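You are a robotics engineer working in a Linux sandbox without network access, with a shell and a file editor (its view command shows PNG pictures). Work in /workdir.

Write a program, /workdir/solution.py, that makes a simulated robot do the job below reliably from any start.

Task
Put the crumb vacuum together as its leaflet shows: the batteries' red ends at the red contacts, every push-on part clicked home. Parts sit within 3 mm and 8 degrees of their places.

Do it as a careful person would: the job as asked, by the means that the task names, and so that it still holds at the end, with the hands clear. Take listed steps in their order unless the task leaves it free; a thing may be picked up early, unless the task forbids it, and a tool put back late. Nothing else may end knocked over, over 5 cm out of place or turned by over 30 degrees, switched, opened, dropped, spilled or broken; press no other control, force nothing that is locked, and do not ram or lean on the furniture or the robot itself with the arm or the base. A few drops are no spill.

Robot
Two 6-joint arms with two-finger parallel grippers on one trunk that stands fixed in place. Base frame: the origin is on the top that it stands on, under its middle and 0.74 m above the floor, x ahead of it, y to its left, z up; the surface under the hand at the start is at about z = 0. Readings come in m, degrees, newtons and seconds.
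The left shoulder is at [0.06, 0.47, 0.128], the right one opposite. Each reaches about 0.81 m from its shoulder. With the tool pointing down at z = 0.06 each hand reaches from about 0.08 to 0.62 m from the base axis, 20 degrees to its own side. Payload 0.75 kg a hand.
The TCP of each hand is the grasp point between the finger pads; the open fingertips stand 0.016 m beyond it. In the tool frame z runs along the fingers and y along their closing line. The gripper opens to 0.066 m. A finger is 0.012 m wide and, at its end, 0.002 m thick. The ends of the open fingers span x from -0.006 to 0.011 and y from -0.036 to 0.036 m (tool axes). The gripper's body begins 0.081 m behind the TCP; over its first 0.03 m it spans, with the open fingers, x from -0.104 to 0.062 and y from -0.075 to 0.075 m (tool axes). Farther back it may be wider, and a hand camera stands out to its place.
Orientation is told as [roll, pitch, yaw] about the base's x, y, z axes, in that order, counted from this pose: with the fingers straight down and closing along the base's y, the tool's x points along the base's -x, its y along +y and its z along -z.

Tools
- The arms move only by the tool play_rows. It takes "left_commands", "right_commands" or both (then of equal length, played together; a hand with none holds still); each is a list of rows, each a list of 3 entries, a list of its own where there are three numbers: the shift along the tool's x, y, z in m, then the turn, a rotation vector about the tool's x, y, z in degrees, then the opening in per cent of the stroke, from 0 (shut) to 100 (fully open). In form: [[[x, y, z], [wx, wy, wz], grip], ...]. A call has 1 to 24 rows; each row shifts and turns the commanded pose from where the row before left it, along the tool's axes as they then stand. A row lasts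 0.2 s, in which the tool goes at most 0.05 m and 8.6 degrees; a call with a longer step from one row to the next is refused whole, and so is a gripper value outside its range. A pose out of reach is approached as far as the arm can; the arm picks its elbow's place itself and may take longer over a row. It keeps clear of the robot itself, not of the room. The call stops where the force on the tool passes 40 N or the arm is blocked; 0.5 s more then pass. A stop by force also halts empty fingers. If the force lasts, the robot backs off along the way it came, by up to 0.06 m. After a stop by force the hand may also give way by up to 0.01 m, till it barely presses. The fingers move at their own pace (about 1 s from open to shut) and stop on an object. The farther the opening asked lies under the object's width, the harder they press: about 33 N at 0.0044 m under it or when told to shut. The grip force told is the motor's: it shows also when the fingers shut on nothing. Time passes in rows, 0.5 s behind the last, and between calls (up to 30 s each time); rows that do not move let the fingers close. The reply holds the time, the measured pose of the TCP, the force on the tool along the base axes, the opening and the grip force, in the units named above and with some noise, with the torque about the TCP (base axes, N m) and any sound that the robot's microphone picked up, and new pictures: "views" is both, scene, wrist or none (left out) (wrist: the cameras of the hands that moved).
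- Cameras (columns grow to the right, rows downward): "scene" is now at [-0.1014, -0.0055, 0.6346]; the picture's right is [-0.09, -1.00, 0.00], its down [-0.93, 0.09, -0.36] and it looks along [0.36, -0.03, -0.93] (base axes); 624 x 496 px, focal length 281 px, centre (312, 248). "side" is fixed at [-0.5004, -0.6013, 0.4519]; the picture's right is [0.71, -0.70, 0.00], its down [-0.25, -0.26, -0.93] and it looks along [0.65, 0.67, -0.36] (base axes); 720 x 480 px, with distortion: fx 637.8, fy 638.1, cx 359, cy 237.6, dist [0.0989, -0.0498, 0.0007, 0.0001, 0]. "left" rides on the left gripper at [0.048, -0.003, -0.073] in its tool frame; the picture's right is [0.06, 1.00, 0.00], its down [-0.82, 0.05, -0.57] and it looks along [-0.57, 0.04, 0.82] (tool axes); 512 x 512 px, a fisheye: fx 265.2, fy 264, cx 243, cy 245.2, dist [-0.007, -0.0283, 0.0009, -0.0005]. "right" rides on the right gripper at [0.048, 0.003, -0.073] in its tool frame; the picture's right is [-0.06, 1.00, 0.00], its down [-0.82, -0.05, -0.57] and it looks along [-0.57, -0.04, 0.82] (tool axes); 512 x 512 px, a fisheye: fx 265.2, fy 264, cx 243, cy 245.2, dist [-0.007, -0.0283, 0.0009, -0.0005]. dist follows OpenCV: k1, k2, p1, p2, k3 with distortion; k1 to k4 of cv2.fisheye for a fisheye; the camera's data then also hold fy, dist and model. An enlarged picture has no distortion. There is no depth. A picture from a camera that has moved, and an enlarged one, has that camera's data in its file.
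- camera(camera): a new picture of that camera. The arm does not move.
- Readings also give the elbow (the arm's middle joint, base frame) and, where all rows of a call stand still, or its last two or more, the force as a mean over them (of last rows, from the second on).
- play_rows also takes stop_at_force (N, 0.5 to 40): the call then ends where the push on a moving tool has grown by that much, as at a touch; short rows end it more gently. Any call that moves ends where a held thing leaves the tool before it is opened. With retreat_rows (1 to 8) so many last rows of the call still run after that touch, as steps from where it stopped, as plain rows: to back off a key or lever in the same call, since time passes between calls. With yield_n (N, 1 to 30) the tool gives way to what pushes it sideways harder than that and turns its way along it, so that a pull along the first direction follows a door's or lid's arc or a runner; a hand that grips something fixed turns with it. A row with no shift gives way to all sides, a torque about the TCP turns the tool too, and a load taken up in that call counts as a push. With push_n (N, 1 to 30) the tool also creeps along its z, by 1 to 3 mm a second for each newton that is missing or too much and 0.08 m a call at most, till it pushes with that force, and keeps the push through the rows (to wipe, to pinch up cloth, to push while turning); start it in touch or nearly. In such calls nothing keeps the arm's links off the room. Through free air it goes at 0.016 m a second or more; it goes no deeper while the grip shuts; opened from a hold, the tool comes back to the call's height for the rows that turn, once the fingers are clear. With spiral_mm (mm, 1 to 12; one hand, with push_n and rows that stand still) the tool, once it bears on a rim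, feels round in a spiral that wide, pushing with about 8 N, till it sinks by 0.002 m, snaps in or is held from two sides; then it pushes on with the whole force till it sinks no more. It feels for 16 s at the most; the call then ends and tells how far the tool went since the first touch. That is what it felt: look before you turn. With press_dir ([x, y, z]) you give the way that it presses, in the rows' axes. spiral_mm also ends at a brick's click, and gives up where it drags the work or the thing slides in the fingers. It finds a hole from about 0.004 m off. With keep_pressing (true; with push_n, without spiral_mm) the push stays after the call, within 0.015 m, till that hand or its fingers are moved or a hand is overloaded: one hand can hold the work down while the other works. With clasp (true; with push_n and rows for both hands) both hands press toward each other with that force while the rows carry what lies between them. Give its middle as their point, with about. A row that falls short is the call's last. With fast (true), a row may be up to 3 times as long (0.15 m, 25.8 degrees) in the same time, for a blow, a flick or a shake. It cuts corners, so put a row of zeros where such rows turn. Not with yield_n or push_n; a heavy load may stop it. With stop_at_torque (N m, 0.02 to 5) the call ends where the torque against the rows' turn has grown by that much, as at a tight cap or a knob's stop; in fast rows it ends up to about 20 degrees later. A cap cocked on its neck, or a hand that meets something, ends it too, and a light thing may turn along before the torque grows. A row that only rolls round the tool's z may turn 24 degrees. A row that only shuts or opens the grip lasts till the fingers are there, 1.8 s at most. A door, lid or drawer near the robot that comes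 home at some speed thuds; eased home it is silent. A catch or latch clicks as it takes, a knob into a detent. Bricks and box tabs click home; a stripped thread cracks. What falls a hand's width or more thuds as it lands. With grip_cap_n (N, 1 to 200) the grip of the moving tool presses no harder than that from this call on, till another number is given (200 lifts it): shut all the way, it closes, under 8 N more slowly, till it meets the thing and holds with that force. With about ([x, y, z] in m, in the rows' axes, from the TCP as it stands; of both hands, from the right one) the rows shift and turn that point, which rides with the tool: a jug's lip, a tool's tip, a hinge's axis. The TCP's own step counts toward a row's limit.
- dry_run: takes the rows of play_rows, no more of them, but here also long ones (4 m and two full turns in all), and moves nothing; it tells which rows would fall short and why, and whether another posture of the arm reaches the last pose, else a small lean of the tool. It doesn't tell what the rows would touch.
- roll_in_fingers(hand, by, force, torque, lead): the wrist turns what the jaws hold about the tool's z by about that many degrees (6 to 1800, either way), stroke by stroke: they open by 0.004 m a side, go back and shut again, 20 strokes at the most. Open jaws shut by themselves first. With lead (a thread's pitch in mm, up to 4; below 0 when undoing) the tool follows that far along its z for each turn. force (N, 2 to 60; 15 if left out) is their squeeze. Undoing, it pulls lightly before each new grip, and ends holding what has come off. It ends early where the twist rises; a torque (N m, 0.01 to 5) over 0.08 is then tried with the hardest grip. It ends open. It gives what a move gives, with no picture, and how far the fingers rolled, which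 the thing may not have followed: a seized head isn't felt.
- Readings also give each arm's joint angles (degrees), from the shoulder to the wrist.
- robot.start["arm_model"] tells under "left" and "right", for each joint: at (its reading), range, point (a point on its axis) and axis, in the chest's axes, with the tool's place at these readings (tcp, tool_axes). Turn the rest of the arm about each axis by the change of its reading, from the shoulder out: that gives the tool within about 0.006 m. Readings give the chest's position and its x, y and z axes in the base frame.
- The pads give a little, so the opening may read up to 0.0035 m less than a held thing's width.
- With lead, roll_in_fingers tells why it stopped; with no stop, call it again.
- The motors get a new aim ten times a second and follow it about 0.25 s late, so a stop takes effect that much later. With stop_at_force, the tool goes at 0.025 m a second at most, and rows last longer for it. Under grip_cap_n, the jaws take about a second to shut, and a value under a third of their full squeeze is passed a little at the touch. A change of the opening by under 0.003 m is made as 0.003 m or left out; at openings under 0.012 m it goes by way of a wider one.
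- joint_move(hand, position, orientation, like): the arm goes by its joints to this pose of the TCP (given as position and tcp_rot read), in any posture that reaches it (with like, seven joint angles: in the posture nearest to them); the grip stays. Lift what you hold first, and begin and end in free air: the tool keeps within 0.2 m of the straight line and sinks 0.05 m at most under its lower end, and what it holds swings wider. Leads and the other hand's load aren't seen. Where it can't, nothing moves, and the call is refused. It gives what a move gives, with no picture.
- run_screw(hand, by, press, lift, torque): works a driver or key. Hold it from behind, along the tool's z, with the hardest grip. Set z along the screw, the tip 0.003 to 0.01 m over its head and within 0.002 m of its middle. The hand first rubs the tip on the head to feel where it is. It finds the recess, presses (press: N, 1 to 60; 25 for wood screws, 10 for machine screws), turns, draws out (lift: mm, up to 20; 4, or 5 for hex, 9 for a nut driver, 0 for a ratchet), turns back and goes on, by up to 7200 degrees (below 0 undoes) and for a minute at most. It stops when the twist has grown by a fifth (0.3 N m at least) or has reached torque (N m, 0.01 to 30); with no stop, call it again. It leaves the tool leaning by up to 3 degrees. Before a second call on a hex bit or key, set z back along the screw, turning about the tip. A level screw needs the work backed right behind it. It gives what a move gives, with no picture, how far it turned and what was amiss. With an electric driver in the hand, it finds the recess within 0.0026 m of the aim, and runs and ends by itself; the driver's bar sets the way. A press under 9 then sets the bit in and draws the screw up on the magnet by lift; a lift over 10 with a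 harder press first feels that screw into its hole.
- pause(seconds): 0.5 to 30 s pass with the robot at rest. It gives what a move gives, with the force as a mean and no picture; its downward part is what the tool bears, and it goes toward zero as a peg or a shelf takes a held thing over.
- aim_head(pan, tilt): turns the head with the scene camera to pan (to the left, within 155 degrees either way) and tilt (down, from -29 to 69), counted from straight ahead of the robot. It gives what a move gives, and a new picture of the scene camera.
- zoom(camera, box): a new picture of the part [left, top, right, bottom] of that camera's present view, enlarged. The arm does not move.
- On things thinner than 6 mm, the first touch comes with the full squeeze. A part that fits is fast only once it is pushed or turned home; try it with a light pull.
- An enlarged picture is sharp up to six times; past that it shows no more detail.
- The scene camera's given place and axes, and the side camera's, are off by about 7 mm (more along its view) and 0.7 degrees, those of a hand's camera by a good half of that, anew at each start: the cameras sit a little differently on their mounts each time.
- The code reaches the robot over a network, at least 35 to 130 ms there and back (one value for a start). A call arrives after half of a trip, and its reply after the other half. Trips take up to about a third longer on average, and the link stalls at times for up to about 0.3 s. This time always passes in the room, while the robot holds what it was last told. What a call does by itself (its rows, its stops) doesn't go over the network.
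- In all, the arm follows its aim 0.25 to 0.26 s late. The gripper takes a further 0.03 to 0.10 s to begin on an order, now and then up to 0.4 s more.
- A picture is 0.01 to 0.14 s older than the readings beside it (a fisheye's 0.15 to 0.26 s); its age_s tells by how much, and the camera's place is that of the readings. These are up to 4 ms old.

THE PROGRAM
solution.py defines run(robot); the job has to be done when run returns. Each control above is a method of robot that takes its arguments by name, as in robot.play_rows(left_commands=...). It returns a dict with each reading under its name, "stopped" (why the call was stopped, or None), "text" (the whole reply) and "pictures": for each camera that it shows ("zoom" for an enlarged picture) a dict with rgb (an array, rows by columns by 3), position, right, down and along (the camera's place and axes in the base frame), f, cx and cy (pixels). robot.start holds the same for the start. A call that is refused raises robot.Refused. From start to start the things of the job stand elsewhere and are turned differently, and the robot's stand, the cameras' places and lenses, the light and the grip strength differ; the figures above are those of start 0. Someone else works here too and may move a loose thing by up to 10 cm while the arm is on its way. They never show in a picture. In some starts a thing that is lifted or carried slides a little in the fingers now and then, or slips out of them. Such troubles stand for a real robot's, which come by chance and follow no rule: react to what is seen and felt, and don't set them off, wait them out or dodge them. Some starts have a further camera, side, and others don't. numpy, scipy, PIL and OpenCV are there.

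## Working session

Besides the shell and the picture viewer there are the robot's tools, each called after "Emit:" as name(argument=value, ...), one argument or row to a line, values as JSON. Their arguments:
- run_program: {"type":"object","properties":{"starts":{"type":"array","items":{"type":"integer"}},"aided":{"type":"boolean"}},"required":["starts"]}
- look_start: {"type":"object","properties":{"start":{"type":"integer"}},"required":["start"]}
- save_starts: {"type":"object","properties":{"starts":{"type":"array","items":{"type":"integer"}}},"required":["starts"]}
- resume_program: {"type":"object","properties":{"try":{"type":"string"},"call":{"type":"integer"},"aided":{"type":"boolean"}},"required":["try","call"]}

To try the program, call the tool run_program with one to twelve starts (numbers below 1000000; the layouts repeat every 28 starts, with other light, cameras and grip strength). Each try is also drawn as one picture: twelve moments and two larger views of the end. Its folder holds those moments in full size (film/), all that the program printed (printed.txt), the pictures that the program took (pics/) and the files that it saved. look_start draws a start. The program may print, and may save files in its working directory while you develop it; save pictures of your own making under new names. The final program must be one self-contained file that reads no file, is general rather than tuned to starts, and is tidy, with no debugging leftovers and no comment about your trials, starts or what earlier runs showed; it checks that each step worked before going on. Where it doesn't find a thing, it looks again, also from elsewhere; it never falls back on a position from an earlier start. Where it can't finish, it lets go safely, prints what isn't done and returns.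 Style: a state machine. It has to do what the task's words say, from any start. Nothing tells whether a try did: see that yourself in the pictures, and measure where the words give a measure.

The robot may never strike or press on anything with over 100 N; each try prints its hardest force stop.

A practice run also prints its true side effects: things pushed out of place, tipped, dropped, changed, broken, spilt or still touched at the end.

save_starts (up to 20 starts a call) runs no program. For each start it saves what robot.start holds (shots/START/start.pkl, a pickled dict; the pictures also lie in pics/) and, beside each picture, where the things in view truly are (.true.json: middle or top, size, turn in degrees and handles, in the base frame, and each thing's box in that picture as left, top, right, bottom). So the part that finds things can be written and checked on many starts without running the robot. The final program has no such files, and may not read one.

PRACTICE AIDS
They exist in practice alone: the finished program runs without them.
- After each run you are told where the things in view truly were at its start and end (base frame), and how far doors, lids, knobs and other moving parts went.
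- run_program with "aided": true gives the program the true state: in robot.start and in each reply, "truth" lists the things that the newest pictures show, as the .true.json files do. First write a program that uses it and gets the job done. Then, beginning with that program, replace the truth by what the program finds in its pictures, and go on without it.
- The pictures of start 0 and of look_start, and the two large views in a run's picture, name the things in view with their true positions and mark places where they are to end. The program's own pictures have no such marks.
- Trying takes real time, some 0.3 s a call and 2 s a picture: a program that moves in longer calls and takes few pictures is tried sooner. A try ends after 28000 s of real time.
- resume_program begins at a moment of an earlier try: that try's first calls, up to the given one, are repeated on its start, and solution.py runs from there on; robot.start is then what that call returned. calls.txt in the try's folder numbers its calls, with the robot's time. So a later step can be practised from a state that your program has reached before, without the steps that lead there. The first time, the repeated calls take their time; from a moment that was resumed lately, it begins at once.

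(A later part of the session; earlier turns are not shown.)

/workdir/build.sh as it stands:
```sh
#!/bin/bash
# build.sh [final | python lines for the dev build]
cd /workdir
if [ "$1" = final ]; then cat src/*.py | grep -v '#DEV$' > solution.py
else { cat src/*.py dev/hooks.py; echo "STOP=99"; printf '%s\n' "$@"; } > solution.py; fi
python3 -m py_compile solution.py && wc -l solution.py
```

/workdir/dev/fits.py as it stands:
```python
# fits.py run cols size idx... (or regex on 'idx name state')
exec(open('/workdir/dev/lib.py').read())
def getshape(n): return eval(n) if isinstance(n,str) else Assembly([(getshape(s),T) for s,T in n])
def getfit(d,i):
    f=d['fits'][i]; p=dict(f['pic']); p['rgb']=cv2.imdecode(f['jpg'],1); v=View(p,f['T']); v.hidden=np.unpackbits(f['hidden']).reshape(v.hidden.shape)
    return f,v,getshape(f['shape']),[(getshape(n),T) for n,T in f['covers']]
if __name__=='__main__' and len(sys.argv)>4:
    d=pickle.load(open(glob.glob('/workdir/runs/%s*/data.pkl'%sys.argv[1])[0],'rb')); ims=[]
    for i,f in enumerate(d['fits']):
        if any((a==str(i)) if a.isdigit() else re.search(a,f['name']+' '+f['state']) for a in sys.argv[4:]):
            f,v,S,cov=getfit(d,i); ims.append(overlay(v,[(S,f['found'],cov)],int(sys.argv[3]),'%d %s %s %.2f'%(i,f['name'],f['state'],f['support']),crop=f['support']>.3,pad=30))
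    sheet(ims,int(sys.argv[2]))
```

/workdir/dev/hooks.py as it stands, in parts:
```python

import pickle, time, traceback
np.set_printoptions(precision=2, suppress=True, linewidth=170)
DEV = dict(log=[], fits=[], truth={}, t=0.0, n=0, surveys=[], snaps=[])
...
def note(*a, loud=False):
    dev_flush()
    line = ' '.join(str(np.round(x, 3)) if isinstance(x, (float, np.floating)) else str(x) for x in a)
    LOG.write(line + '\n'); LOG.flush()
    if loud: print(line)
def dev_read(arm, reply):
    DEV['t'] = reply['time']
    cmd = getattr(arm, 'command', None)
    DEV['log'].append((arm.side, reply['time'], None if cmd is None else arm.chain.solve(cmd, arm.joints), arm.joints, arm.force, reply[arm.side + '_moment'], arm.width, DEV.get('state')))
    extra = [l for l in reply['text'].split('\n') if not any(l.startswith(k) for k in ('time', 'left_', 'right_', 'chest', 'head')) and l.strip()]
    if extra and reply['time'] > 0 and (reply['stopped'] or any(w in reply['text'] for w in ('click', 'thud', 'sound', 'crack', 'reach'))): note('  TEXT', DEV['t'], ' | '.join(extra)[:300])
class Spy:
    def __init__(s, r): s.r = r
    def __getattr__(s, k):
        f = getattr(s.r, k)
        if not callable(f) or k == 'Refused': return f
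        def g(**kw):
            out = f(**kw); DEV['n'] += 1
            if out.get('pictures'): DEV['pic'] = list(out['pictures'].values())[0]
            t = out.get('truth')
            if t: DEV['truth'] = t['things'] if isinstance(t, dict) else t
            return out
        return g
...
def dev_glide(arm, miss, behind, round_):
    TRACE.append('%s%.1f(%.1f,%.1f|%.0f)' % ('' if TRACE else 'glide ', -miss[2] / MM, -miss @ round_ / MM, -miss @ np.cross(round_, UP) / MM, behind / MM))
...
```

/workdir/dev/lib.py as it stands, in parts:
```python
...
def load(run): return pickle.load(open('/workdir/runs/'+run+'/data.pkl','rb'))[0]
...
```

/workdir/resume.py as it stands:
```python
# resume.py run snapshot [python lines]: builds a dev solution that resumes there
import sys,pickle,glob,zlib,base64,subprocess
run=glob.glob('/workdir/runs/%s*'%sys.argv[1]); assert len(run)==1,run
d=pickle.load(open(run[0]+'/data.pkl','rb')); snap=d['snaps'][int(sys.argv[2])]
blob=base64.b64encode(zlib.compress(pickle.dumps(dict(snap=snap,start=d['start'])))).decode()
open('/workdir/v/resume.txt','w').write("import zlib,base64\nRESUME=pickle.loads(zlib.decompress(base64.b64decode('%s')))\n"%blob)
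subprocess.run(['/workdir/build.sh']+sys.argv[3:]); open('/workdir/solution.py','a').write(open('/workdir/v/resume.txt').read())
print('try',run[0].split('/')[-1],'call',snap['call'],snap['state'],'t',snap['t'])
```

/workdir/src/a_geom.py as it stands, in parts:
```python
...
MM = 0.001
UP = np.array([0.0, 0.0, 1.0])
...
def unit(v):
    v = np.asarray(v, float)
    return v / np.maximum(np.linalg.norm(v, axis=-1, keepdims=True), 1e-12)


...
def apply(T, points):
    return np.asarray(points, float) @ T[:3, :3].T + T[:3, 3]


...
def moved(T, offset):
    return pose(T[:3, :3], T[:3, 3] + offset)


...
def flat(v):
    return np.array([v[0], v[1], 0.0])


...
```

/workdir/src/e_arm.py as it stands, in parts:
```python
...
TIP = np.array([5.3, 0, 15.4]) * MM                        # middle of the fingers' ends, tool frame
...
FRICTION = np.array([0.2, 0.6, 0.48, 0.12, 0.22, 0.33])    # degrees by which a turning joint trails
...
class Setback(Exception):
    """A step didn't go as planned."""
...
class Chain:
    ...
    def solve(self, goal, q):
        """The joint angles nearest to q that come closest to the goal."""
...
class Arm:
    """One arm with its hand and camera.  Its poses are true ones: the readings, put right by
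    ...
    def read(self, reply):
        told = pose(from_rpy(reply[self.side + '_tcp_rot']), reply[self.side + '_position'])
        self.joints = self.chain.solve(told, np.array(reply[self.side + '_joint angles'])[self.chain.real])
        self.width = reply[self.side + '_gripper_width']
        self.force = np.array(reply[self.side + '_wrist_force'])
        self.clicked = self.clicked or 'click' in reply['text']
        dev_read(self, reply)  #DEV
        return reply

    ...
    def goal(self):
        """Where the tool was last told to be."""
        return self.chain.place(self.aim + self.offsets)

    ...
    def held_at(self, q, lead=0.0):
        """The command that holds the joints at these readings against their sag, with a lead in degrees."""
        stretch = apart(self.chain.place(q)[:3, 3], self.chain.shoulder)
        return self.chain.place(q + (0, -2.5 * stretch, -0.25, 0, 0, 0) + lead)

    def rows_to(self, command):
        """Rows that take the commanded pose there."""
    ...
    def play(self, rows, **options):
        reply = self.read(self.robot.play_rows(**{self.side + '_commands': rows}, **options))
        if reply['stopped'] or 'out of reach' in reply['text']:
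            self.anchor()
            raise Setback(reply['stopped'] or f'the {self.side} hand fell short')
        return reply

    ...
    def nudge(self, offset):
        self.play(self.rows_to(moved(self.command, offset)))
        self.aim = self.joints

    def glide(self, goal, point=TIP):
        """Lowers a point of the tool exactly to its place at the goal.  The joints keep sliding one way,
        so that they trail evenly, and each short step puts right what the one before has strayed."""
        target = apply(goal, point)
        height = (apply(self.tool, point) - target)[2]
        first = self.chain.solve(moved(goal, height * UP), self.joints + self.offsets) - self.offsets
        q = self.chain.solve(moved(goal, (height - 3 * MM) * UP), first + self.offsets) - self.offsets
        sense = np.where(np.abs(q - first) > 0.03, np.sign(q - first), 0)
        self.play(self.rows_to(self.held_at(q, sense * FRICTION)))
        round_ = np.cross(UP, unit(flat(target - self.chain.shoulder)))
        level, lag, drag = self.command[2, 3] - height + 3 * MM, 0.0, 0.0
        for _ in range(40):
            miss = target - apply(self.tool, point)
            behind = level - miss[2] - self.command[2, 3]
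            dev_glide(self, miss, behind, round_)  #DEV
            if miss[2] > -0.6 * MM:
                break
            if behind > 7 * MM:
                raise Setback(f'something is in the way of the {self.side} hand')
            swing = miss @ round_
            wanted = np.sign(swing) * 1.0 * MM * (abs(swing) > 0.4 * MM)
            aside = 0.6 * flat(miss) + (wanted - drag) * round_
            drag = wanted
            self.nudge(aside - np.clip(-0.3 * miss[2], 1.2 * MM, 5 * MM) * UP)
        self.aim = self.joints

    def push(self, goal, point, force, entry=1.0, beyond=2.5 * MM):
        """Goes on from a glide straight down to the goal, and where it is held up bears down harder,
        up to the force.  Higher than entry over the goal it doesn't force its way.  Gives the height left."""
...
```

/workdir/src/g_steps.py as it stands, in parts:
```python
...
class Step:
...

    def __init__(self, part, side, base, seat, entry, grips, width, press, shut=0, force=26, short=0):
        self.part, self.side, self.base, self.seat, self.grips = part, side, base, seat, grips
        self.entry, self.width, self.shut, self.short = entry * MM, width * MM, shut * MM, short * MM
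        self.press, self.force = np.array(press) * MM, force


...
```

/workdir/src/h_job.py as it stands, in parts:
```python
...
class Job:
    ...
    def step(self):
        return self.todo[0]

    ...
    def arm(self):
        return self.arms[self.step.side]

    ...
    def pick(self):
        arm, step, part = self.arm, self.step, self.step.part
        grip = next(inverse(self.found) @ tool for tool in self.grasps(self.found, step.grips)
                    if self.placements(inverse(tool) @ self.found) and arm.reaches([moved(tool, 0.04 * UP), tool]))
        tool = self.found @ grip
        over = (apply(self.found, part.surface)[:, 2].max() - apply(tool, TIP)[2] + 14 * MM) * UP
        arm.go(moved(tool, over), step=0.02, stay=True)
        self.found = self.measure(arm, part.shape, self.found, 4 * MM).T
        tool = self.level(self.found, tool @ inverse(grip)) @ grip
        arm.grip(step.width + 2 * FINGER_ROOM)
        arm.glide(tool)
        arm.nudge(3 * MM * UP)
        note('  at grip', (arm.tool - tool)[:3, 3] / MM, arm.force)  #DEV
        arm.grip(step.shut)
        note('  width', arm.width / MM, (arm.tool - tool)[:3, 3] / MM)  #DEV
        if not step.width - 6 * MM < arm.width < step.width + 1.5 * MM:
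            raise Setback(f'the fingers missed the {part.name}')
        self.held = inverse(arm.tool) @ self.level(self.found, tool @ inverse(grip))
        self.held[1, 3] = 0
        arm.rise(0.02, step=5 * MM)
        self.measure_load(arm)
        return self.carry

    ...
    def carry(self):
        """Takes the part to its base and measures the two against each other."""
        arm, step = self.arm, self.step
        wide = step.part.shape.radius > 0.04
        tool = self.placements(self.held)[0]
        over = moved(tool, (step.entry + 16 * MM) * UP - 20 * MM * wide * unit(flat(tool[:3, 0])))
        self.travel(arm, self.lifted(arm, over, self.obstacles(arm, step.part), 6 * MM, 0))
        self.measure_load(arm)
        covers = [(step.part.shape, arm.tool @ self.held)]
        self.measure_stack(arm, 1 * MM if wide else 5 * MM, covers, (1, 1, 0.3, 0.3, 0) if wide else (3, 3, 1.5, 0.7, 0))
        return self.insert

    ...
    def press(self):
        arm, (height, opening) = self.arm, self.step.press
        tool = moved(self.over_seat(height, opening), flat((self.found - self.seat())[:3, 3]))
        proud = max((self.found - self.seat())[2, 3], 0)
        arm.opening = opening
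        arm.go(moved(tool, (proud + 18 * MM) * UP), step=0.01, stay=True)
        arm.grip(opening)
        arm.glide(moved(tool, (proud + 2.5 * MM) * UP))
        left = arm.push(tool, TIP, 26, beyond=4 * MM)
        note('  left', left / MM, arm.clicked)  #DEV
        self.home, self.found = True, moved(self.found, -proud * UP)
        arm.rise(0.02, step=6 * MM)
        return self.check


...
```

```bash
cd /workdir && cut -c1-330 runs/022*/log.txt
```

```text
== [0] calibrate inlet valve t=15 call=15 cpu=1
  fit#0 dust pot sup 0.68 n 840 at [195.5  -7.1  19.9] d [-2.3  3.3 -1. ] tilt 0.6 true [191. -10.  21.] 0
  fit#1 dust pot sup 0.80 n 1199 at [196.5 -10.7  21.2] d [-0.3 -2.4  0.2] tilt 0.4 true [191. -10.  21.] 0
  fit#2 dust pot sup 0.82 n 1176 at [196.1  -7.8  21.2] d [-0.1  1.8  0.2] tilt 0.4 true [191. -10.  21.] 0
  fit#3 dust pot sup 0.84 n 1057 at [195.1  -7.1  20.7] d [-0.9  1.4 -0.4] tilt 0.4 true [191. -10.  21.] 0
== [1] locate inlet valve t=38 call=32 cpu=5
  fit#4 inlet valve sup 0.86 n 345 at [ 97.1 183.5  10.2] d [-1.3 -4.8  1.2] tilt 0.5 true [ 93. 185.   9.] 0
== [2] pick inlet valve t=44 call=37 cpu=5
  fit#5 inlet valve sup 0.91 n 457 at [ 97.1 184.   10.2] d [-0.   0.5 -0.1] tilt 0.3 true [ 93. 185.   9.] 0
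    glide 17.5(-1.9,-1.8|-1) 12.2(-0.1,-0.2|-1) 8.9(-0.1,-0.6|-1) 6.3(0.0,-0.2|-1) 4.1(0.1,0.1|-1) 3.1(0.1,0.2|-1) 2.1(0.0,0.7|-1) 0.3(0.1,0.1|-1)
  at grip [-0.03  1.12 -0.18] [-0.7 -4.1 -1.2]
  width 26.1 [-0.36  2.12  0.01]
  fit#6 inlet valve sup 0.87 n 390 at [ 96.9 183.1  30.8] d [-0.   0.3  0.3] tilt 0.7 true [ 93. 185.  29.] 1
== [3] carry inlet valve t=58 call=53 cpu=7
  fit#7 inlet valve sup 0.90 n 392 at [195.8  -8.3  38.5] d [ 0.  -0.6  0.2] tilt 0.1 true [190.  -8.  38.] 0
  fit#8 dust pot sup 0.78 n 695 at [196.7 -10.6  21.1] d [ 0.6 -1.1 -0.1] tilt 0.0 true [191. -10.  21.] 0
== [4] insert inlet valve t=64 call=58 cpu=10
    glide 11.9(-0.0,-1.4|-0) 6.0(0.3,-0.8|-3) 4.8(0.3,-0.7|-2) 4.6(0.3,-0.5|-1) 2.1(0.4,-0.9|-2) 1.9(0.4,-0.5|-1) 0.0(0.2,0.4|-2)
    push F0:6.9(0.5,-0.9|3N) F0:5.9(0.5,-1.0|3N) F0:5.4(0.6,-0.8|4N) F3:4.9(0.6,-0.6|6N) F6:1.3(0.6,-0.4|6N) F3:1.2(0.5,-0.4|7N) F6:1.1(0.7,-0.9|9N) F9:0.5(0.8,-0.9|11N) F9:-0.1(0.6,-0.6|12N)
  left -0.105 False
== [5] check inlet valve t=84 call=78 cpu=10
  fit#9 inlet valve sup 0.98 n 457 at [197.5 -12.7  17.2] d [ 0.3 -1.4  0.4] tilt 0.4 true [191. -12.  17.] 0
  sits [ 0.88 -2.16  0.18] 0.417
== [6] press inlet valve t=87 call=83 cpu=11
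    glide 12.6(0.8,-0.2|-0) 8.9(0.6,-0.6|0) 5.4(0.8,-0.6|-1) 4.7(0.6,0.3|0) 2.6(0.3,-0.3|-1) 2.1(0.3,-0.6|0) 0.4(0.6,-1.1|-0)
    push F0:0.8(0.3,0.4|3N) F0:-0.5(0.3,-0.2|6N) F0:-0.5(0.3,-0.2|8N) F3:-0.5(0.3,-0.2|12N) F6:-0.5(0.4,-0.2|15N) F9:-0.5(0.4,-0.2|13N) F14:-0.5(0.4,-0.3|18N) F19:-0.5(0.4,-0.2|22N) F24:-0.6(0.5,-0.2|28N)
  left -0.55 False
== [7] check inlet valve t=105 call=103 cpu=11
  fit#10 inlet valve sup 0.98 n 459 at [197.1 -12.3  17.6] d [-0.4  0.4  0.6] tilt 0.3 true [191. -12.  17.] 0
  sits [ 0.48 -1.75  0.56] 0.27
  fit#11 dust pot sup 0.83 n 1420 at [197.1 -12.4  21.2] d [ 0.4 -1.8  0.1] tilt 0.2 true [191. -12.  21.] 0
== [8] calibrate mesh filter t=109 call=109 cpu=12
== [9] locate mesh filter t=109 call=109 cpu=12
  fit#12 mesh filter sup 0.92 n 396 at [227.3 182.6   9.6] d [-0.7  2.7  1.2] tilt 0.3 true [223. 183.  10.] 0
== [10] pick mesh filter t=115 call=114 cpu=13
  fit#13 mesh filter sup 0.91 n 782 at [227.5 182.5   9.7] d [ 0.2 -0.1  0.1] tilt 0.3 true [223. 183.  10.] 0
    glide 15.1(-0.1,-2.4|-1) 10.3(-0.3,-1.1|-1) 7.2(-0.3,0.3|-1) 5.3(-0.4,0.6|-1) 3.7(-0.1,0.1|-1) 3.5(-0.1,-0.1|-0) 1.5(-0.1,-0.3|-1) -0.2(-0.1,-0.2|-1)
  at grip [-1.23  1.45 -0.22] [-1.6 -0.8 -1.3]
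  width 4.9 [-0.85  2.45 -0.23]
  fit#14 mesh filter sup 0.91 n 292 at [225.7 183.3  29. ] d [-0.3  1.1 -0.1] tilt 0.4 true [221. 184.  30.] 0
== [11] carry mesh filter t=130 call=130 cpu=14
  fit#15 mesh filter sup 0.90 n 292 at [203.9 -29.5  64.1] d [-0.2 -0.7  0.1] tilt 0.5 true [199. -29.  66.] 0
  fit#16 dust pot sup 0.86 n 612 at [197.1 -12.2  21.1] d [ 0.   0.2 -0.1] tilt 0.1 true [191. -12.  21.] 0
== [12] insert mesh filter t=136 call=135 cpu=16
    glide 5.9(0.7,-1.2|0) 2.9(0.6,-1.2|-1) 0.7(0.5,-1.4|-2) -2.1(0.3,-1.9|-4)
    push F0:12.4(0.3,0.5|2N) F3:12.1(0.5,-0.6|3N) F6:8.7(0.6,-0.1|3N) F3:8.4(0.6,0.0|4N) F6:5.1(0.2,0.2|4N) F3:3.2(-0.1,0.6|2N) F3:2.7(0.2,-0.2|2N) F6:-0.0(0.1,-0.4|5N) F3:-0.0(-0.0,-0.4|4N) F6:-0.1(0.1,-0.6|10N) F9:-0.2(0.0,-0.6|14N) F14:-0.2(0.1,-0.6|16N) F19:-0.2(0.1,-0.6|16N) F24:-0.3(0.2,-0.6|22N)
  left -0.255 False
== [13] check mesh filter t=156 call=157 cpu=17
  fit#17 mesh filter sup 0.86 n 799 at [197.3 -13.9  33.7] d [ 0.1 -1.   0.9] tilt 0.2 true [192. -13.  35.] 0
  sits [ 0.18 -1.73  0.63] 0.21
== [14] press mesh filter t=160 call=162 cpu=18
    glide 14.6(0.4,-0.4|1) 10.2(0.4,-0.2|1) 6.7(0.3,-1.0|1) 3.2(0.1,-0.9|-1) 2.5(0.2,-0.8|-0) 0.9(0.2,-0.0|-1) -0.8(0.3,-0.1|-1)
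    push F0:0.9(0.3,-0.3|3N) F0:0.1(0.4,-0.6|6N) F0:0.1(0.4,-0.6|7N) F3:0.1(0.4,-0.6|11N) F6:0.1(0.4,-0.7|9N) F9:0.1(0.5,-0.7|13N) F14:-0.0(0.5,-0.7|17N) F19:-0.0(0.6,-0.7|22N) F24:-0.0(0.6,-0.7|25N)
  left -0.013 False
== [15] check mesh filter t=179 call=182 cpu=18
  fit#18 mesh filter sup 0.86 n 820 at [197.3 -13.8  33.6] d [0.  0.1 0.5] tilt 0.3 true [192. -13.  35.] 0
  sits [ 0.23 -1.59  0.55] 0.263
  fit#19 dust pot sup 0.63 n 1469 at [197.1 -12.9  21.2] d [ 0.  -0.7  0.1] tilt 0.3 true [192. -12.  21.] 0
== [16] calibrate fan housing t=182 call=188 cpu=20
== [17] locate fan housing t=182 call=188 cpu=20
  fit#20 fan housing sup 0.65 n 536 at [249.5 316.7  22.2] d [-1.8  0.4  2.1] tilt 0.3 true [246. 317.  20.] 0
== [18] pick fan housing t=191 call=193 cpu=21
  fit#21 fan housing sup 0.88 n 879 at [250.3 316.3  21.8] d [ 0.8 -0.4 -0.4] tilt 0.3 true [246. 317.  20.] 0
    glide 28.9(1.0,-1.9|-1) 23.5(0.3,-0.6|-1) 18.5(0.2,-0.2|-1) 13.4(0.3,0.3|-1) 9.2(0.2,0.2|-1) 6.4(0.2,-0.3|-1) 4.4(-0.0,0.2|-1) 2.9(-0.1,-0.6|-2) 2.1(-0.3,-0.2|-1) 1.2(-0.3,-0.0|-1) -0.4(-0.3,-0.1|-1)
  at grip [-1.25  0.5  -0.49] [ 1.6 -1.6  0.3]
  width 3.8 [-1.36  0.6  -0.49]
  fit#22 fan housing sup 0.81 n 465 at [248.2 317.2  41.8] d [-0.5  0.2 -0.2] tilt 0.4 true [245. 317.  40.] 0
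== [19] carry fan housing t=208 call=212 cpu=23
  fit#23 fan housing sup 0.81 n 465 at [201.1 -31.9  75. ] d [-0.3 -0.7  0.2] tilt 0.1 true [196. -32.  75.] 0
  fit#24 dust pot sup 0.72 n 207 at [196.9 -12.7  21.1] d [-0.2  0.2 -0.1] tilt 0.1 true [192. -12.  21.] 0
== [20] insert fan housing t=215 call=217 cpu=25
    glide 6.4(-0.8,-1.4|-2) 5.7(-0.7,-0.8|-0) 3.2(-0.6,-0.7|-1) 2.5(-0.8,0.5|-1) 2.3(-0.7,0.6|0) 1.5(-0.5,0.8|1) -0.6(0.4,-0.1|-0)
    push F0:7.2(0.3,0.5|3N) F0:5.1(0.6,0.2|3N) F0:3.3(0.6,0.2|2N) F0:2.3(0.7,0.4|3N) F0:0.8(0.8,0.1|5N) F0:0.7(0.9,0.0|10N) F3:0.7(0.9,0.0|11N) F6:0.7(0.9,-0.0|13N) F9:0.6(0.9,-0.0|15N) F14:0.6(0.9,-0.2|18N) F19:0.6(0.9,-0.2|20N) F24:0.5(0.8,-0.3|22N)
  left 0.459 False
== [21] check fan housing t=236 call=240 cpu=26
  fit#25 fan housing sup 0.82 n 1009 at [197.1 -13.3  51. ] d [-0.5 -0.4  0.2] tilt 0.2 true [192. -13.  51.] 0
  sits [ 0.24 -0.64  0.89] 0.226
== [22] press fan housing t=240 call=245 cpu=27
    glide 13.8(0.1,-1.8|0) 9.7(-0.1,-0.9|0) 7.3(0.1,-0.3|1) 5.6(-0.0,0.4|1) 4.0(0.3,0.5|1) 1.5(0.1,-0.2|-0) 1.3(-0.0,-0.3|1) -1.3(-0.0,-0.4|-0)
    push F0:0.6(-0.1,0.1|5N) F0:0.6(0.0,0.0|6N) F3:0.5(0.0,0.0|10N) F6:0.5(0.0,0.0|9N) F9:0.4(0.0,0.0|14N) F14:0.4(0.0,-0.1|16N) F19:0.3(0.2,-0.1|20N) F24:-0.4(-0.1,0.4|24N) F24:-0.4(-0.1,0.3|24N)
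  left -0.405 False
== [23] check fan housing t=261 call=266 cpu=27
  fit#26 fan housing sup 0.80 n 1017 at [197.2 -11.3  50.2] d [0.1 2.  0.1] tilt 0.5 true [192. -13.  50.] 0
  sits [0.35 1.44 0.06] 0.461
  fit#27 dust pot sup 0.78 n 963 at [197.5 -13.4  20.8] d [ 0.6 -0.8 -0.4] tilt 0.2 true [192. -13.  21.] 0
== [24] calibrate fan wheel t=264 call=272 cpu=29
== [25] locate fan wheel t=264 call=272 cpu=29
  fit#28 fan wheel sup 0.75 n 592 at [ 73.9 308.9  14. ] d [ 0.7 -2.8  1.5] tilt 0.9 true [ 71. 310.  13.] 0
== [26] pick fan wheel t=273 call=277 cpu=30
  fit#29 fan wheel sup 0.63 n 967 at [ 74.  309.1  13.9] d [ 0.1  0.2 -0.1] tilt 1.2 true [ 71. 310.  13.] 0
    glide 16.8(0.8,-2.4|-0) 12.0(-0.5,-0.7|0) 8.5(0.5,0.1|0) 5.3(-0.7,0.1|-0) 3.7(0.3,0.3|-0) 2.8(0.6,-0.4|-0) 1.7(-0.7,0.1|0) 0.4(-0.9,-0.2|-0)
  at grip [0.09 1.45 0.27] [-1.5 -4.3 -1.4]
  width 12.2 [0.16 2.85 0.37]
  fit#30 fan wheel sup 0.62 n 634 at [ 74.5 308.   36. ] d [-0.1  0.   0.4] tilt 0.7 true [ 72. 310.  34.] 1
== [27] carry fan wheel t=288 call=293 cpu=32
  fit#31 fan wheel sup 0.62 n 631 at [196.9 -10.5  78.2] d [ 0.2 -1.  -0.1] tilt 0.4 true [191. -10.  78.] 1
  fit#32 dust pot sup 0.88 n 518 at [197.6 -13.3  20.9] d [0.1 0.1 0.1] tilt 0.2 true [192. -13.  21.] 0
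== [28] insert fan wheel t=295 call=298 cpu=34
    glide 14.6(-0.2,-1.2|2) 9.4(-0.1,-1.0|1) 6.2(-0.0,-0.5|0) 3.8(0.1,-0.7|-0) 2.4(-0.4,-0.7|-0) 0.7(-0.0,0.0|-1) 0.2(-0.2,-0.2|-0)
    push F0:9.3(0.1,-0.5|3N) F0:8.2(0.4,-0.9|3N) F0:7.9(0.5,-1.0|5N) F3:7.5(0.5,-1.3|6N) F6:6.6(0.7,-1.7|7N) F6:6.2(0.6,-1.4|9N) F9:-0.4(-0.2,0.3|8N) F6:-0.4(-0.2,0.2|13N) F9:-0.4(-0.2,0.1|16N) F14:-0.4(-0.2,-0.1|17N) F19:-0.5(-0.1,-0.0|21N) F24:-1.5(0.2,-0.3|25N)
  left -1.506 False
== [29] check fan wheel t=316 call=321 cpu=34
  fit#33 fan wheel sup 0.67 n 927 at [197.7 -13.3  53.9] d [0.2 0.5 1.2] tilt 0.8 true [192. -13.  55.] 0
  sits [ 0.26 -0.12 -0.5 ] 0.83
== [30] press fan wheel t=319 call=326 cpu=35
    glide 13.4(0.3,-1.0|0) 8.1(0.2,-1.1|-1) 5.8(-0.0,-0.6|-1) 5.2(-0.1,0.3|0) 4.3(0.3,-0.0|1) 1.4(0.2,-0.6|-1) 1.1(0.3,-0.4|0) 0.7(0.3,0.2|1) -0.7(0.1,0.3|1)
    push F0:0.3(0.3,-0.7|2N) F0:-0.2(0.2,-0.3|8N) F3:-0.2(0.2,-0.3|12N) F6:-0.2(0.2,-0.3|13N) F9:-0.2(0.2,-0.3|16N) F14:-0.2(0.2,-0.4|19N) F19:-0.3(0.2,-0.3|22N) F24:-0.3(0.2,-0.4|20N)
  left -0.251 False
== [31] check fan wheel t=338 call=347 cpu=35
  fit#34 fan wheel sup 0.71 n 849 at [198.  -14.2  53.2] d [ 0.2 -0.8 -0.7] tilt 0.9 true [192. -12.  55.] 0
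  sits [ 0.49 -1.07 -1.15] 0.89
  fit#35 dust pot sup 0.74 n 1005 at [197.7 -13.7  20.8] d [ 0.1 -0.4 -0.1] tilt 0.2 true [192. -13.  21.] 0
```

```bash
cd /workdir && python3 - <<'EOF'
p='dev/hooks.py'; s=open(p).read()
a=s.index("    extra = ["); b=s.index("class Spy")
s=s[:a]+'''    extra = [l for l in reply['text'].split('\\n') if not l.startswith(('time', 'left_', 'right_', 'chest', 'head', 'left joints', 'right joints', 'truth')) and l.strip()]
    if extra and reply['time'] > 0: note('  TEXT', DEV['t'], ' | '.join(extra)[:300])
'''+s[b:]
open(p,'w').write(s)
EOF
cat > dev/x4.py <<'EOF'
_push = Arm.push
def push(self, goal, point, force, *a, **k):
    out = _push(self, goal, point, 36, *a, **k)
    note(self.robot.pause(seconds=0.5)['text'][:1500])
    return out
Arm.push = push
EOF
python3 resume.py 022 22 "STOP=3" "$(cat dev/x4.py)"
```

```text
1479 solution.py
try 022_start1 call 245 press t 240.5
```

Emit:
resume_program(
  try="022_start1",
  call=245,
  aided=true,
)

```text
start 1: the program ran to its end; ended at 266 s after 29 calls; force stops 0; side effects: none; picture: runs/023_start1/film.png
truly, at the start (base frame, m): dust pot middle [0.191, -0.01, 0.021], turned 162.0 degrees; mesh filter middle [0.223, 0.183, 0.01], turned -92.0 degrees; fan wheel middle [0.071, 0.31, 0.013], turned -70.0 degrees; small motor middle [0.077, -0.274, 0.016], turned -128.0 degrees; red-tipped battery middle [0.111, -0.14, 0.011], turned -94.0 degrees; red-tipped battery middle [0.108, -0.19, 0.011], turned -94.0 degrees; inlet valve middle [0.093, 0.185, 0.009], turned -92.0 degrees; fan housing middle [0.246, 0.317, 0.02], turned -106.0 degrees; battery deck middle [0.244, -0.176, 0.019], turned -94.0 degrees; top shell middle [0.236, -0.3, 0.029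], turned -94.0 degrees; push button middle [-0.001, -0.24, 0.01], turned 156.0 degrees; crumb vacuum leaflet middle [0.483, 0.022, 0.133], turned -101.0 degrees; green parts tray middle [0.18, -0.234, 0.011], turned -94.0 degrees; green parts tray middle [0.165, 0.248, 0.007], turned -92.0 degrees; yellow cloth middle [0.319, -0.551, 0.019], its own corners [[0.415, -0.625, 0.001], [0.371, -0.531, 0.001], [0.205, -0.461, 0.001], [0.344, -0.548, 0.047]], 27% lying open
truly, at the end (base frame, m): dust pot middle [0.192, -0.013, 0.021], turned 162.0 degrees; mesh filter middle [0.192, -0.014, 0.035], turned -71.0 degrees; fan wheel middle [0.071, 0.31, 0.013], turned -70.0 degrees; small motor middle [0.077, -0.274, 0.016], turned -128.0 degrees; red-tipped battery middle [0.111, -0.14, 0.011], turned -94.0 degrees; red-tipped battery middle [0.108, -0.19, 0.011], turned -94.0 degrees; inlet valve middle [0.192, -0.013, 0.017], turned -72.0 degrees; fan housing middle [0.192, -0.013, 0.05], turned -136.0 degrees; battery deck middle [0.244, -0.176, 0.019], turned -94.0 degrees; top shell middle [0.236, -0.3, 0.029], turned -94.0 degrees; push button middle [-0.001, -0.24, 0.01], turned 156.0 degrees; green parts tray middle [0.18, -0.234, 0.011], turned -94.0 degrees; yellow cloth middle [0.319, -0.551, 0.019], its own corners [[0.415, -0.625, 0.001], [0.371, -0.531, 0.001], [0.205, -0.461, 0.001], [0.344, -0.548, 0.047]], 27% lying open; crumb vacuum leaflet middle [0.483, 0.022, 0.133], turned -101.0 degrees; green parts tray middle [0.165, 0.248, 0.007], turned -92.0 degrees
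```

```bash
cd /workdir && cut -c1-430 runs/023*/log.txt; cat runs/023*/printed.txt | tail; python3 - <<'EOF'
import pickle,glob
d=pickle.load(open(glob.glob('/workdir/runs/023*/data.pkl')[0],'rb'))
print([t for t in d['truth'] if 'housing' in t['name'] or 'pot' in t['name']])
EOF
```

```text
== [0] press fan housing t=240 call=245 cpu=1
    glide 12.7(0.3,-2.3|-1) 9.6(0.1,-2.0|-0) 5.6(0.1,-1.7|-2) 2.7(-0.1,-1.5|-3) 0.3(0.2,-1.4|-4)
    push F0:2.9(-0.2,1.0|0N) F0:1.9(0.2,0.5|1N) F0:1.8(0.3,-0.5|0N) F3:0.7(1.0,-2.2|2N) F3:0.5(1.0,-2.3|3N) F6:0.4(1.0,-2.3|6N) F9:0.3(1.0,-2.4|12N) F14:0.3(1.0,-2.4|13N) F19:0.2(1.0,-2.5|16N) F24:0.3(1.1,-2.5|20N)
  TEXT 256.2 heard: snap
    push F29:-0.5(0.8,-1.9|26N) F29:-0.5(0.8,-2.0|26N) F34:-0.5(0.9,-2.0|31N)
time: 259.5
left_position: [0.1959, -0.0184, 0.0603]
left_tcp_rot: [0.8, 0.2, -78.5]
left_wrist_force: [3.4, -10.3, 3.0]
left_mean force: [2.74, -11.12, 3.14]
left_moment: [0.07, 0.03, 0.04]
left_gripper_width: 0.0438
left_gripper_force: 0.1
left_joint angles: [74.8, 34.5, 0.0, 71.3, -0.9, 74.4, -3.6]
left_elbow: [0.1171, 0.2588, 0.3419]
right_position: [0.2655, -0.4211, 0.2493]
right_tcp_rot: [0.6, -0.2, 0.2]
right_wrist_force: [-0.2, 1.1, 0.0]
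right_mean force: [0.32, -0.04, -0.04]
right_moment: [0.01, -0.01, 0.02]
right_gripper_width: 0.0661
right_gripper_force: 0.2
right_joint angles: [12.8, -28.0, 0.0, 112.6, 0.6, 95.1, 12.6]
right_elbow: [-0.0261, -0.4901, 0.4212]
chest position: [0.0, -0.0, 0.1281]
chest axes: [[1.0, 0.0, 0.0], [0.0, 1.0, 0.0], [0.0, 0.0, 1.0]]
head pan, tilt: [2.9, 65.2]
  left -0.517 False
== [1] check fan housing t=262 call=268 cpu=1
  fit#0 fan housing sup 0.84 n 994 at [197.3 -13.6  49.8] d [ 0.2 -0.3 -0.3] tilt 0.3 true [192. -13.  50.] 0
  sits [ 0.5  -0.94 -0.27] 0.253
  fit#1 dust pot sup 0.78 n 953 at [197.4 -13.6  20.8] d [ 0.5 -1.  -0.3] tilt 0.2 true [192. -13.  21.] 0
[{'name': 'dust pot', 'centre': [0.192, -0.013, 0.021], 'size': [0.104, 0.104, 0.042], 'yaw': 162.0, 'tilt': 0, 'foot_top_z': [0.0, 0.042]}, {'name': 'fan housing', 'centre': [0.192, -0.013, 0.05], 'size': [0.106, 0.106, 0.032], 'yaw': -136.0, 'tilt': 0, 'foot_top_z': [0.034, 0.066]}]
```

```bash
cd /workdir && python3 - <<'EOF'
p='src/e_arm.py'; s=open(p).read()
s=s.replace("self.clicked = self.clicked or 'click' in reply['text']","self.clicked = self.clicked or 'snap' in reply['text'] or 'click' in reply['text']")
a=s.index("    def glide("); b=s.index("    def push(")
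s=s[:a]+'''    def glide(self, goal, point=TIP):
        """Lowers a point of the tool exactly to its place at the goal.  The joints keep sliding one way,
        so that they trail evenly, and each short step puts right what the one before has strayed.
        It comes in from the outside, since an outward step would turn the elbow back."""
        target = apply(goal, point)
        out = unit(flat(target - self.chain.shoulder))
        across = np.cross(UP, out)
        height = (apply(self.tool, point) - target)[2] - 3 * MM
        upper, lower = (self.chain.solve(moved(goal, z * UP + 2.5 * MM * out), self.joints + self.offsets) - self.offsets
                        for z in (height + 3 * MM, height))
        sense = np.where(np.abs(lower - upper) > 0.03, np.sign(lower - upper), 0)
        self.play(self.rows_to(self.held_at(lower, sense * FRICTION)))
        level, drag = self.command[2, 3] - height, 0.0
        for _ in range(40):
            miss = target - apply(self.tool, point)
            behind = level - miss[2] - self.command[2, 3]
            dev_glide(self, miss, behind, across)  #DEV
            if miss[2] > -0.6 * MM:
                break
            if behind > 7 * MM:
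                raise Setback(f'something is in the way of the {self.side} hand')
            drop = np.clip(-0.3 * miss[2], 1.2 * MM, 5 * MM)
            before, drag = drag, np.sign(miss @ across) * 0.8 * MM * (abs(miss @ across) > 0.4 * MM)
            self.nudge(min(0.5 * miss @ out, 0.25 * drop) * out + (0.5 * miss @ across + drag - before) * across
                       - drop * UP)
        self.aim = self.joints

'''+s[b:]
open(p,'w').write(s)
p='src/h_job.py'; s=open(p).read()
s=s.replace("        arm.nudge(3 * MM * UP)\n","").replace("arm.push(tool, TIP, 26,","arm.push(tool, TIP, 34,").replace("(step.entry + 16 * MM) * UP","(step.entry + 20 * MM) * UP")
open(p,'w').write(s)
p='src/g_steps.py'; s=open(p).read()
s=s.replace("force=26","force=34")
open(p,'w').write(s)
p='dev/hooks.py'; s=open(p).read()
s=s.replace("arm.width, DEV.get('state')))","arm.width, DEV.get('state')))\n    if cmd is not None: DEV.setdefault('lag', []).append((arm.side, reply['time'], sys._getframe(3).f_code.co_name, sys._getframe(4).f_code.co_name, arm.aim, arm.sense, DEV['log'][-1][2], arm.joints))")
s=s.replace("import pickle, time, traceback","import pickle, sys, time, traceback")
s=s.replace("if extra and reply['time'] > 0: note(","if extra and reply['time'] > 0 and extra != ['heard: snap']: note(")
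open(p,'w').write(s)
EOF
python3 resume.py 014 2
```

```text
1474 solution.py
try 014_start1 call 15 calibrate t 15.1
```

Emit:
resume_program(
  try="014_start1",
  call=15,
  aided=true,
)

```text
start 1: the program ran to its end; ended at 443 s after 422 calls; force stops 0; side effects: none; picture: runs/024_start1/film.png
truly, at the start (base frame, m): dust pot middle [0.191, -0.01, 0.021], turned 162.0 degrees; mesh filter middle [0.223, 0.183, 0.01], turned -92.0 degrees; fan wheel middle [0.071, 0.31, 0.013], turned -70.0 degrees; small motor middle [0.077, -0.274, 0.016], turned -128.0 degrees; red-tipped battery middle [0.111, -0.14, 0.011], turned -94.0 degrees; red-tipped battery middle [0.108, -0.19, 0.011], turned -94.0 degrees; inlet valve middle [0.093, 0.185, 0.009], turned -92.0 degrees; fan housing middle [0.246, 0.317, 0.02], turned -106.0 degrees; battery deck middle [0.244, -0.176, 0.019], turned -94.0 degrees; top shell middle [0.236, -0.3, 0.029], turned -94.0 degrees; push button middle [-0.001, -0.24, 0.01], turned 156.0 degrees; crumb vacuum leaflet middle [0.483, 0.022, 0.133], turned -101.0 degrees; green parts tray middle [0.18, -0.234, 0.011], turned -94.0 degrees; green parts tray middle [0.165, 0.248, 0.007], turned -92.0 degrees; yellow cloth middle [0.319, -0.551, 0.019], its own corners [[0.415, -0.625, 0.001], [0.371, -0.531, 0.001], [0.205, -0.461, 0.001], [0.344, -0.548, 0.047]], 27% lying open
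truly, at the end (base frame, m): dust pot middle [0.194, -0.012, 0.021], turned 162.0 degrees; mesh filter middle [0.194, -0.012, 0.035], turned -72.0 degrees; fan wheel middle [0.194, -0.012, 0.055], turned -52.0 degrees; small motor middle [0.194, -0.012, 0.08], turned -176.0 degrees; red-tipped battery middle [0.111, -0.14, 0.011], turned -94.0 degrees; red-tipped battery middle [0.108, -0.19, 0.011], turned -94.0 degrees; inlet valve middle [0.194, -0.012, 0.017], turned -72.0 degrees; fan housing middle [0.194, -0.012, 0.05], turned -136.0 degrees; battery deck middle [0.194, -0.012, 0.076], turned -108.0 degrees; top shell middle [0.236, -0.3, 0.029], turned -94.0 degrees; push button middle [-0.001, -0.24, 0.01], turned 156.0 degrees; green duster middle [0.298, 0.554, 0.013], its own corners [[0.252, 0.494, 0.006], [0.265, 0.502, 0.013], [0.239, 0.519, 0.007], [0.295, 0.487, 0.013]], 29% lying open; green parts tray middle [0.18, -0.234, 0.011], turned -94.0 degrees; crumb vacuum leaflet middle [0.483, 0.022, 0.133], turned -101.0 degrees; green parts tray middle [0.165, 0.248, 0.007], turned -92.0 degrees
~~~~~~~~^^
  File "solution.py", line 1103, in run
    state = state()
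  File "solution.py", line 1350, in check
    self.found = self.measure(arm, part.shape, self.level(self.found, self.found), 5 * MM, covers, (0, -3, 3),
                 ~~~~~~~~~~~~^^^^^^^^^^^^^^^^^^^^^^^^^^^^^^^^^^^^^^^^^^^^^^^^^^^^^^^^^^^^^^^^^^^^^^^^^^^^^^^^^
                              slack=(5, 5, 5, 5, 0)).T
                              ^^^^^^^^^^^^^^^^^^^^^^
  File "solution.py", line 1169, in measure
    raise Setback('a part is not where it was expected')
<run_path>.Setback: a part is not where it was expected
```

```bash
cd /workdir && awk '/calibrate battery deck/{p=1} p||/push|left|glide/' runs/024*/log.txt | cut -c1-330
```

```text
    glide 16.3(-2.5,-1.2|-2) 12.2(-0.1,0.6|-1) 9.0(-0.1,1.2|-0) 7.2(0.0,0.6|1) 4.5(0.1,1.0|0) 3.6(0.2,0.3|0) 1.8(0.1,0.2|-0) 0.9(0.2,0.6|0) -1.2(0.2,-0.9|-1)
    glide 15.3(1.0,-1.4|-1) 12.0(0.9,0.6|0) 6.7(0.8,0.7|-2) 6.5(0.5,1.3|0) 4.0(0.4,0.5|-0) 2.5(0.4,-0.0|-1) 0.7(0.2,-0.6|-1) 0.5(0.2,-0.6|-0)
    push F0:7.0(0.2,-0.3|4N) F0:5.9(0.3,-0.4|4N) F0:5.6(0.2,-0.3|3N) F3:3.5(-0.0,0.4|2N) F3:1.5(-0.0,0.5|5N) F3:1.2(-0.0,0.3|6N) F6:1.1(-0.0,0.3|8N) F9:0.4(0.3,0.4|12N) F9:-0.5(0.5,0.6|14N)!
  left -0.507 True
    glide 15.4(1.0,0.3|-1) 10.9(0.8,0.5|-1) 7.5(0.8,0.3|-1) 4.8(0.1,-0.0|-2) 4.0(0.0,-0.0|-1) 2.4(-0.1,0.1|-2) 1.2(0.1,0.2|-2) -0.3(-0.0,-0.3|-2)
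    glide 11.7(1.4,0.1|0) 8.5(1.3,0.5|0) 5.9(1.1,0.1|0) 4.1(0.9,-0.0|0) 2.6(0.6,-0.2|-0) 1.0(0.4,-0.7|-0) -0.2(0.2,0.1|-0)
    push F0:13.1(0.1,-0.6|2N) F0:12.3(0.0,-0.9|4N) F0:12.1(0.2,-1.2|5N) F3:8.4(-0.3,-0.3|2N) F0:7.4(-0.4,-0.4|3N) F0:6.2(-0.5,-0.6|3N) F0:5.4(-0.1,-0.8|4N) F0:4.6(-0.2,-0.6|3N) F0:3.5(-0.4,-0.7|4N) F0:1.7(-0.5,-0.7|3N) F0:0.9(-0.6,-0.4|4N) F0:-0.0(-0.5,-0.6|5N) F0:-0.1(-0.5,-0.7|5N) F3:-0.1(-0.5,-0.9|10N) F6:-0.1(-0.5,-0.9|13N) 
  left -1.077 False
    glide 12.8(1.7,0.5|-0) 10.7(1.6,0.3|2) 7.5(1.4,0.4|2) 4.5(1.4,-0.1|1) 2.4(-0.1,-0.0|0) 1.2(-0.2,-0.5|0) 0.2(-0.2,-0.3|0)
    push F0:0.8(-0.4,0.1|2N) F0:-0.0(-0.3,-0.2|7N) F0:-0.0(-0.3,-0.2|7N) F3:-0.0(-0.2,-0.3|11N) F6:-0.0(-0.1,-0.3|11N) F9:-0.0(-0.1,-0.3|13N) F14:-0.0(-0.1,-0.3|18N) F19:-0.1(-0.1,-0.3|21N) F24:-0.1(-0.1,-0.2|27N) F29:-0.1(-0.1,-0.2|28N) F34:-0.1(0.0,-0.2|33N)
  left -0.139 False
    glide 27.5(1.3,0.4|-1) 22.6(1.3,0.9|-1) 17.3(1.0,0.3|-1) 12.2(0.4,0.3|-1) 8.5(0.5,0.3|-2) 5.9(0.3,0.8|-2) 4.2(0.1,-0.1|-1) 2.6(0.1,-0.9|-2) 1.1(0.1,-0.7|-2) 0.2(-0.2,-0.1|-2)
    glide 10.4(0.6,0.7|-1) 7.4(0.3,0.1|-0) 5.3(0.5,0.7|-0) 3.3(0.6,-0.1|-1) 3.0(0.5,0.1|0) 0.4(0.5,-0.8|-1)
    push F0:8.3(0.3,0.7|2N) F0:7.0(0.4,0.4|3N) F0:6.3(0.3,0.7|3N) F0:4.0(-0.0,1.5|3N) F0:2.0(-0.0,1.5|1N) F0:1.0(-0.1,1.2|3N) F0:0.9(-0.1,1.0|7N) F3:0.9(-0.0,0.7|6N) F6:1.1(-0.0,0.6|11N) F9:1.1(-0.0,0.6|11N) F14:1.0(-0.0,0.5|15N) F19:0.9(-0.0,0.5|20N) F24:-0.1(0.2,1.0|25N)!
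  left -0.055 True
    glide 13.8(1.8,-1.9|-2) 10.3(0.7,0.9|-1) 7.3(0.4,0.1|-1) 4.1(0.1,0.9|-2) 3.0(0.4,0.3|-2) 1.9(0.2,0.1|-2) 0.7(0.1,0.4|-2) -0.2(-0.1,0.1|-1)
    glide 10.7(0.6,-0.5|-1) 9.5(0.5,0.8|1) 5.9(0.5,0.3|-0) 4.4(0.3,0.5|0) 3.0(0.4,0.3|0) 1.9(0.5,0.0|0) 0.1(0.5,-0.3|-0)
    push F0:9.4(0.4,0.5|4N) F0:8.5(0.2,-0.0|4N) F0:7.5(0.6,0.1|2N) F0:7.2(0.6,-0.1|5N) F3:6.6(0.7,-0.4|8N) F3:6.4(0.7,-0.6|9N) F6:1.3(0.1,0.6|4N) F3:-0.1(-0.2,0.4|7N) F3:-0.6(-0.2,0.5|8N) F6:-0.6(-0.0,0.6|15N) F9:-0.6(-0.0,0.6|14N) F14:-0.6(-0.0,0.5|17N) F19:-0.6(0.0,0.5|21N) F24:-0.9(0.0,0.3|21N) F29:-1.9(-0.1,0.0|26N)
  left -1.886 False
    glide 10.2(1.7,-1.8|-3) 6.8(2.0,-1.7|-3) 5.5(1.5,-0.3|-2) 5.4(1.2,0.4|-1) 4.2(1.0,1.2|-0) 2.8(0.7,0.9|-0) 1.6(0.8,1.0|-0) 0.3(-0.2,0.5|-1)
    push F0:0.7(-0.4,-0.5|3N) F0:-0.1(-0.4,-0.6|4N) F0:-0.3(-0.4,-0.7|9N) F3:-0.3(-0.4,-0.6|12N) F6:-0.3(-0.4,-0.7|14N) F9:-0.3(-0.3,-0.7|15N) F14:-0.3(-0.3,-0.7|17N) F19:-0.3(-0.3,-0.7|20N) F24:-0.3(-0.3,-0.7|24N) F29:-0.3(-0.3,-0.7|26N) F34:-0.3(-0.3,-0.7|31N)
  left -0.287 False
== [28] calibrate battery deck t=303 call=317 cpu=28
  fit#34 dust pot sup 0.59 n 611 at [189.9 -15.3  22. ] d [-7.9 -5.   1. ] tilt 1.9 true [195. -11.  21.] 0
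  fit#35 dust pot sup 0.76 n 895 at [199.1 -12.8  21.5] d [-0.1  0.3  0.5] tilt 0.5 true [195. -11.  21.] 0
  fit#36 dust pot sup 0.67 n 900 at [200.4 -13.7  20.8] d [ 0.8 -0.6 -0.4] tilt 0.4 true [195. -11.  21.] 0
  fit#37 dust pot sup 0.66 n 851 at [199.6 -13.5  21. ] d [-0.5  0.4  0.2] tilt 0.4 true [195. -11.  21.] 0
== [29] locate battery deck t=334 call=337 cpu=33
  fit#38 battery deck sup 0.59 n 621 at [ 248.5 -179.2   17.8] d [-2.   2.  -0.9] tilt 0.7 true [ 244. -176.   19.] 0
== [30] pick battery deck t=338 call=342 cpu=34
  fit#39 battery deck sup 0.62 n 1031 at [ 247.7 -179.2   18.5] d [-0.8 -0.1  0.7] tilt 0.2 true [ 244. -176.   19.] 0
    glide 18.9(0.2,-2.1|-3) 14.9(0.2,-0.6|-2) 11.8(0.2,1.4|-1) 8.8(0.2,1.9|-0) 5.5(0.1,0.6|-1) 3.7(0.3,0.6|-1) 2.7(0.3,-0.3|-1) 1.4(0.3,-0.2|-1) 0.6(0.3,0.1|-0)
  at grip [-0.22  0.24  0.58] [0.7 0.8 3.7]
  width 29.9 [-0.32  0.33  0.27]
  fit#40 battery deck sup 0.65 n 578 at [ 246.  -178.5   38.1] d [-0.8  0.2 -0.3] tilt 0.4 true [ 242. -176.   38.] 0
== [31] carry battery deck t=353 call=358 cpu=35
  fit#41 battery deck sup 0.71 n 581 at [204.1   3.5 101.1] d [-0.7 -0.6  0.3] tilt 0.5 true [199.   6. 101.] 1
  fit#42 dust pot sup 0.87 n 326 at [199.2 -13.5  21. ] d [-0.6  0.3  0. ] tilt 0.1 true [195. -11.  21.] 0
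== [32] insert battery deck t=358 call=363 cpu=37
    glide 11.6(-0.8,0.7|-0) 8.8(-0.8,1.4|1) 5.0(-0.8,0.3|-1) 3.6(-0.4,0.1|-0) 3.2(-0.2,0.3|0) 2.0(-0.3,0.1|0) 0.4(-0.0,0.3|-0)
    push F0:5.9(0.3,0.6|3N) F0:2.5(0.1,-0.6|3N) F0:1.1(0.2,-0.1|3N) F0:1.0(0.3,0.2|8N) F3:0.8(0.3,0.3|11N) F6:0.8(0.5,0.3|14N) F9:0.7(0.5,0.4|13N) F14:0.7(0.6,0.4|17N) F19:-0.3(0.8,0.0|21N)!
  left -0.329 True
== [33] check battery deck t=378 call=383 cpu=37
  fit#43 battery deck sup 0.70 n 1177 at [199.1 -14.1  75.4] d [-0.9 -0.6  0.2] tilt 0.1 true [194. -12.  76.] 0
  sits [-0.13 -0.55 -0.01] 0.098
  fit#44 dust pot sup 0.72 n 935 at [199.1 -14.   20.9] d [-0.1 -0.5 -0.1] tilt 0.1 true [194. -12.  21.] 0
== [34] calibrate motor t=381 call=389 cpu=39
== [35] locate motor t=381 call=389 cpu=39
  fit#45 motor sup 0.58 n 334 at [  81.4 -276.6   17.3] d [ 0.7 -0.6  1.2] tilt 92.1 true [  77. -274.   16.] 90
== [36] pick motor t=389 call=394 cpu=40
  fit#46 motor sup 0.56 n 501 at [  80.6 -276.6   17.4] d [-0.8  0.   0.1] tilt 90.8 true [  77. -274.   16.] 90
    glide 23.4(0.0,1.5|-3) 19.6(0.3,1.6|-1) 15.0(0.5,0.6|-1) 9.4(-0.1,0.2|-2) 6.8(-0.2,0.1|-2) 5.1(0.1,-0.2|-2) 3.1(-0.2,-0.3|-2) 1.7(-0.2,-0.7|-2) 0.3(-0.0,-0.2|-2)
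  at grip [-0.09 -0.27  0.27] [-1.2  0.4  3.6]
  width 22.6 [-0.2  -0.07 -0.23]
  fit#47 motor sup 0.57 n 361 at [  80.4 -277.9   37.7] d [-0.8 -1.1  0.2] tilt 91.4 true [  77. -275.   36.] 90
== [37] carry motor t=404 call=410 cpu=41
  fit#48 motor sup 0.72 n 417 at [198.7 -17.  114.9] d [-0.7 -0.5 -1.1] tilt 1.2 true [193. -13. 117.] 2
  fit#49 dust pot sup 0.58 n 606 at [199.7 -15.7  19.7] d [ 0.6 -1.7 -1.2] tilt 0.4 true [194. -12.  21.] 0
== [38] insert motor t=412 call=416 cpu=43
    glide 13.4(0.1,0.6|-1) 9.1(1.0,0.7|-1) 6.4(1.5,0.0|-1) 4.7(0.9,-0.2|-1) 3.0(0.9,0.1|-1) 2.3(0.4,-0.5|-1) 0.7(0.5,-0.3|-1) -0.3(0.1,0.2|-1)
    push F0:13.2(0.5,0.3|3N) F0:13.2(0.6,0.4|4N) F3:13.3(1.1,0.4|10N)
  left 13.272 False
== [39] check motor t=434 call=432 cpu=44
  fit#50 motor sup 0.40 n 472 at [196.8 -17.4  91.5] d [-4.  -2.  -4.5] tilt 1.5 true [194. -12.  80.] 0
~~~~~~~~^^
  File "solution.py", line 1103, in run
    state = state()
  File "solution.py", line 1350, in check
    self.found = self.measure(arm, part.shape, self.level(self.found, self.found), 5 * MM, covers, (0, -3, 3),
                 ~~~~~~~~~~~~^^^^^^^^^^^^^^^^^^^^^^^^^^^^^^^^^^^^^^^^^^^^^^^^^^^^^^^^^^^^^^^^^^^^^^^^^^^^^^^^^
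                              slack=(5, 5, 5, 5, 0)).T
                              ^^^^^^^^^^^^^^^^^^^^^^
  File "solution.py", line 1169, in measure
    raise Setback('a part is not where it was expected')
<run_path>.Setback: a part is not where it was expected
```

```bash
cd /workdir && python3 dev/fits.py 024 3 430 43 46 47 48 49 50; grep -n "push F0:13.1" runs/024*/log.txt | cut -c330-600
```

```text
3N) F9:-0.2(-0.4,-0.9|16N) F14:-0.2(-0.4,-1.0|16N) F19:-0.2(-0.4,-0.9|20N) F24:-0.3(-0.4,-0.9|24N) F29:-0.3(-0.3,-1.0|27N) F34:-1.0(-0.4,-1.4|32N) F34:-1.1(-0.4,-1.5|32N)
```

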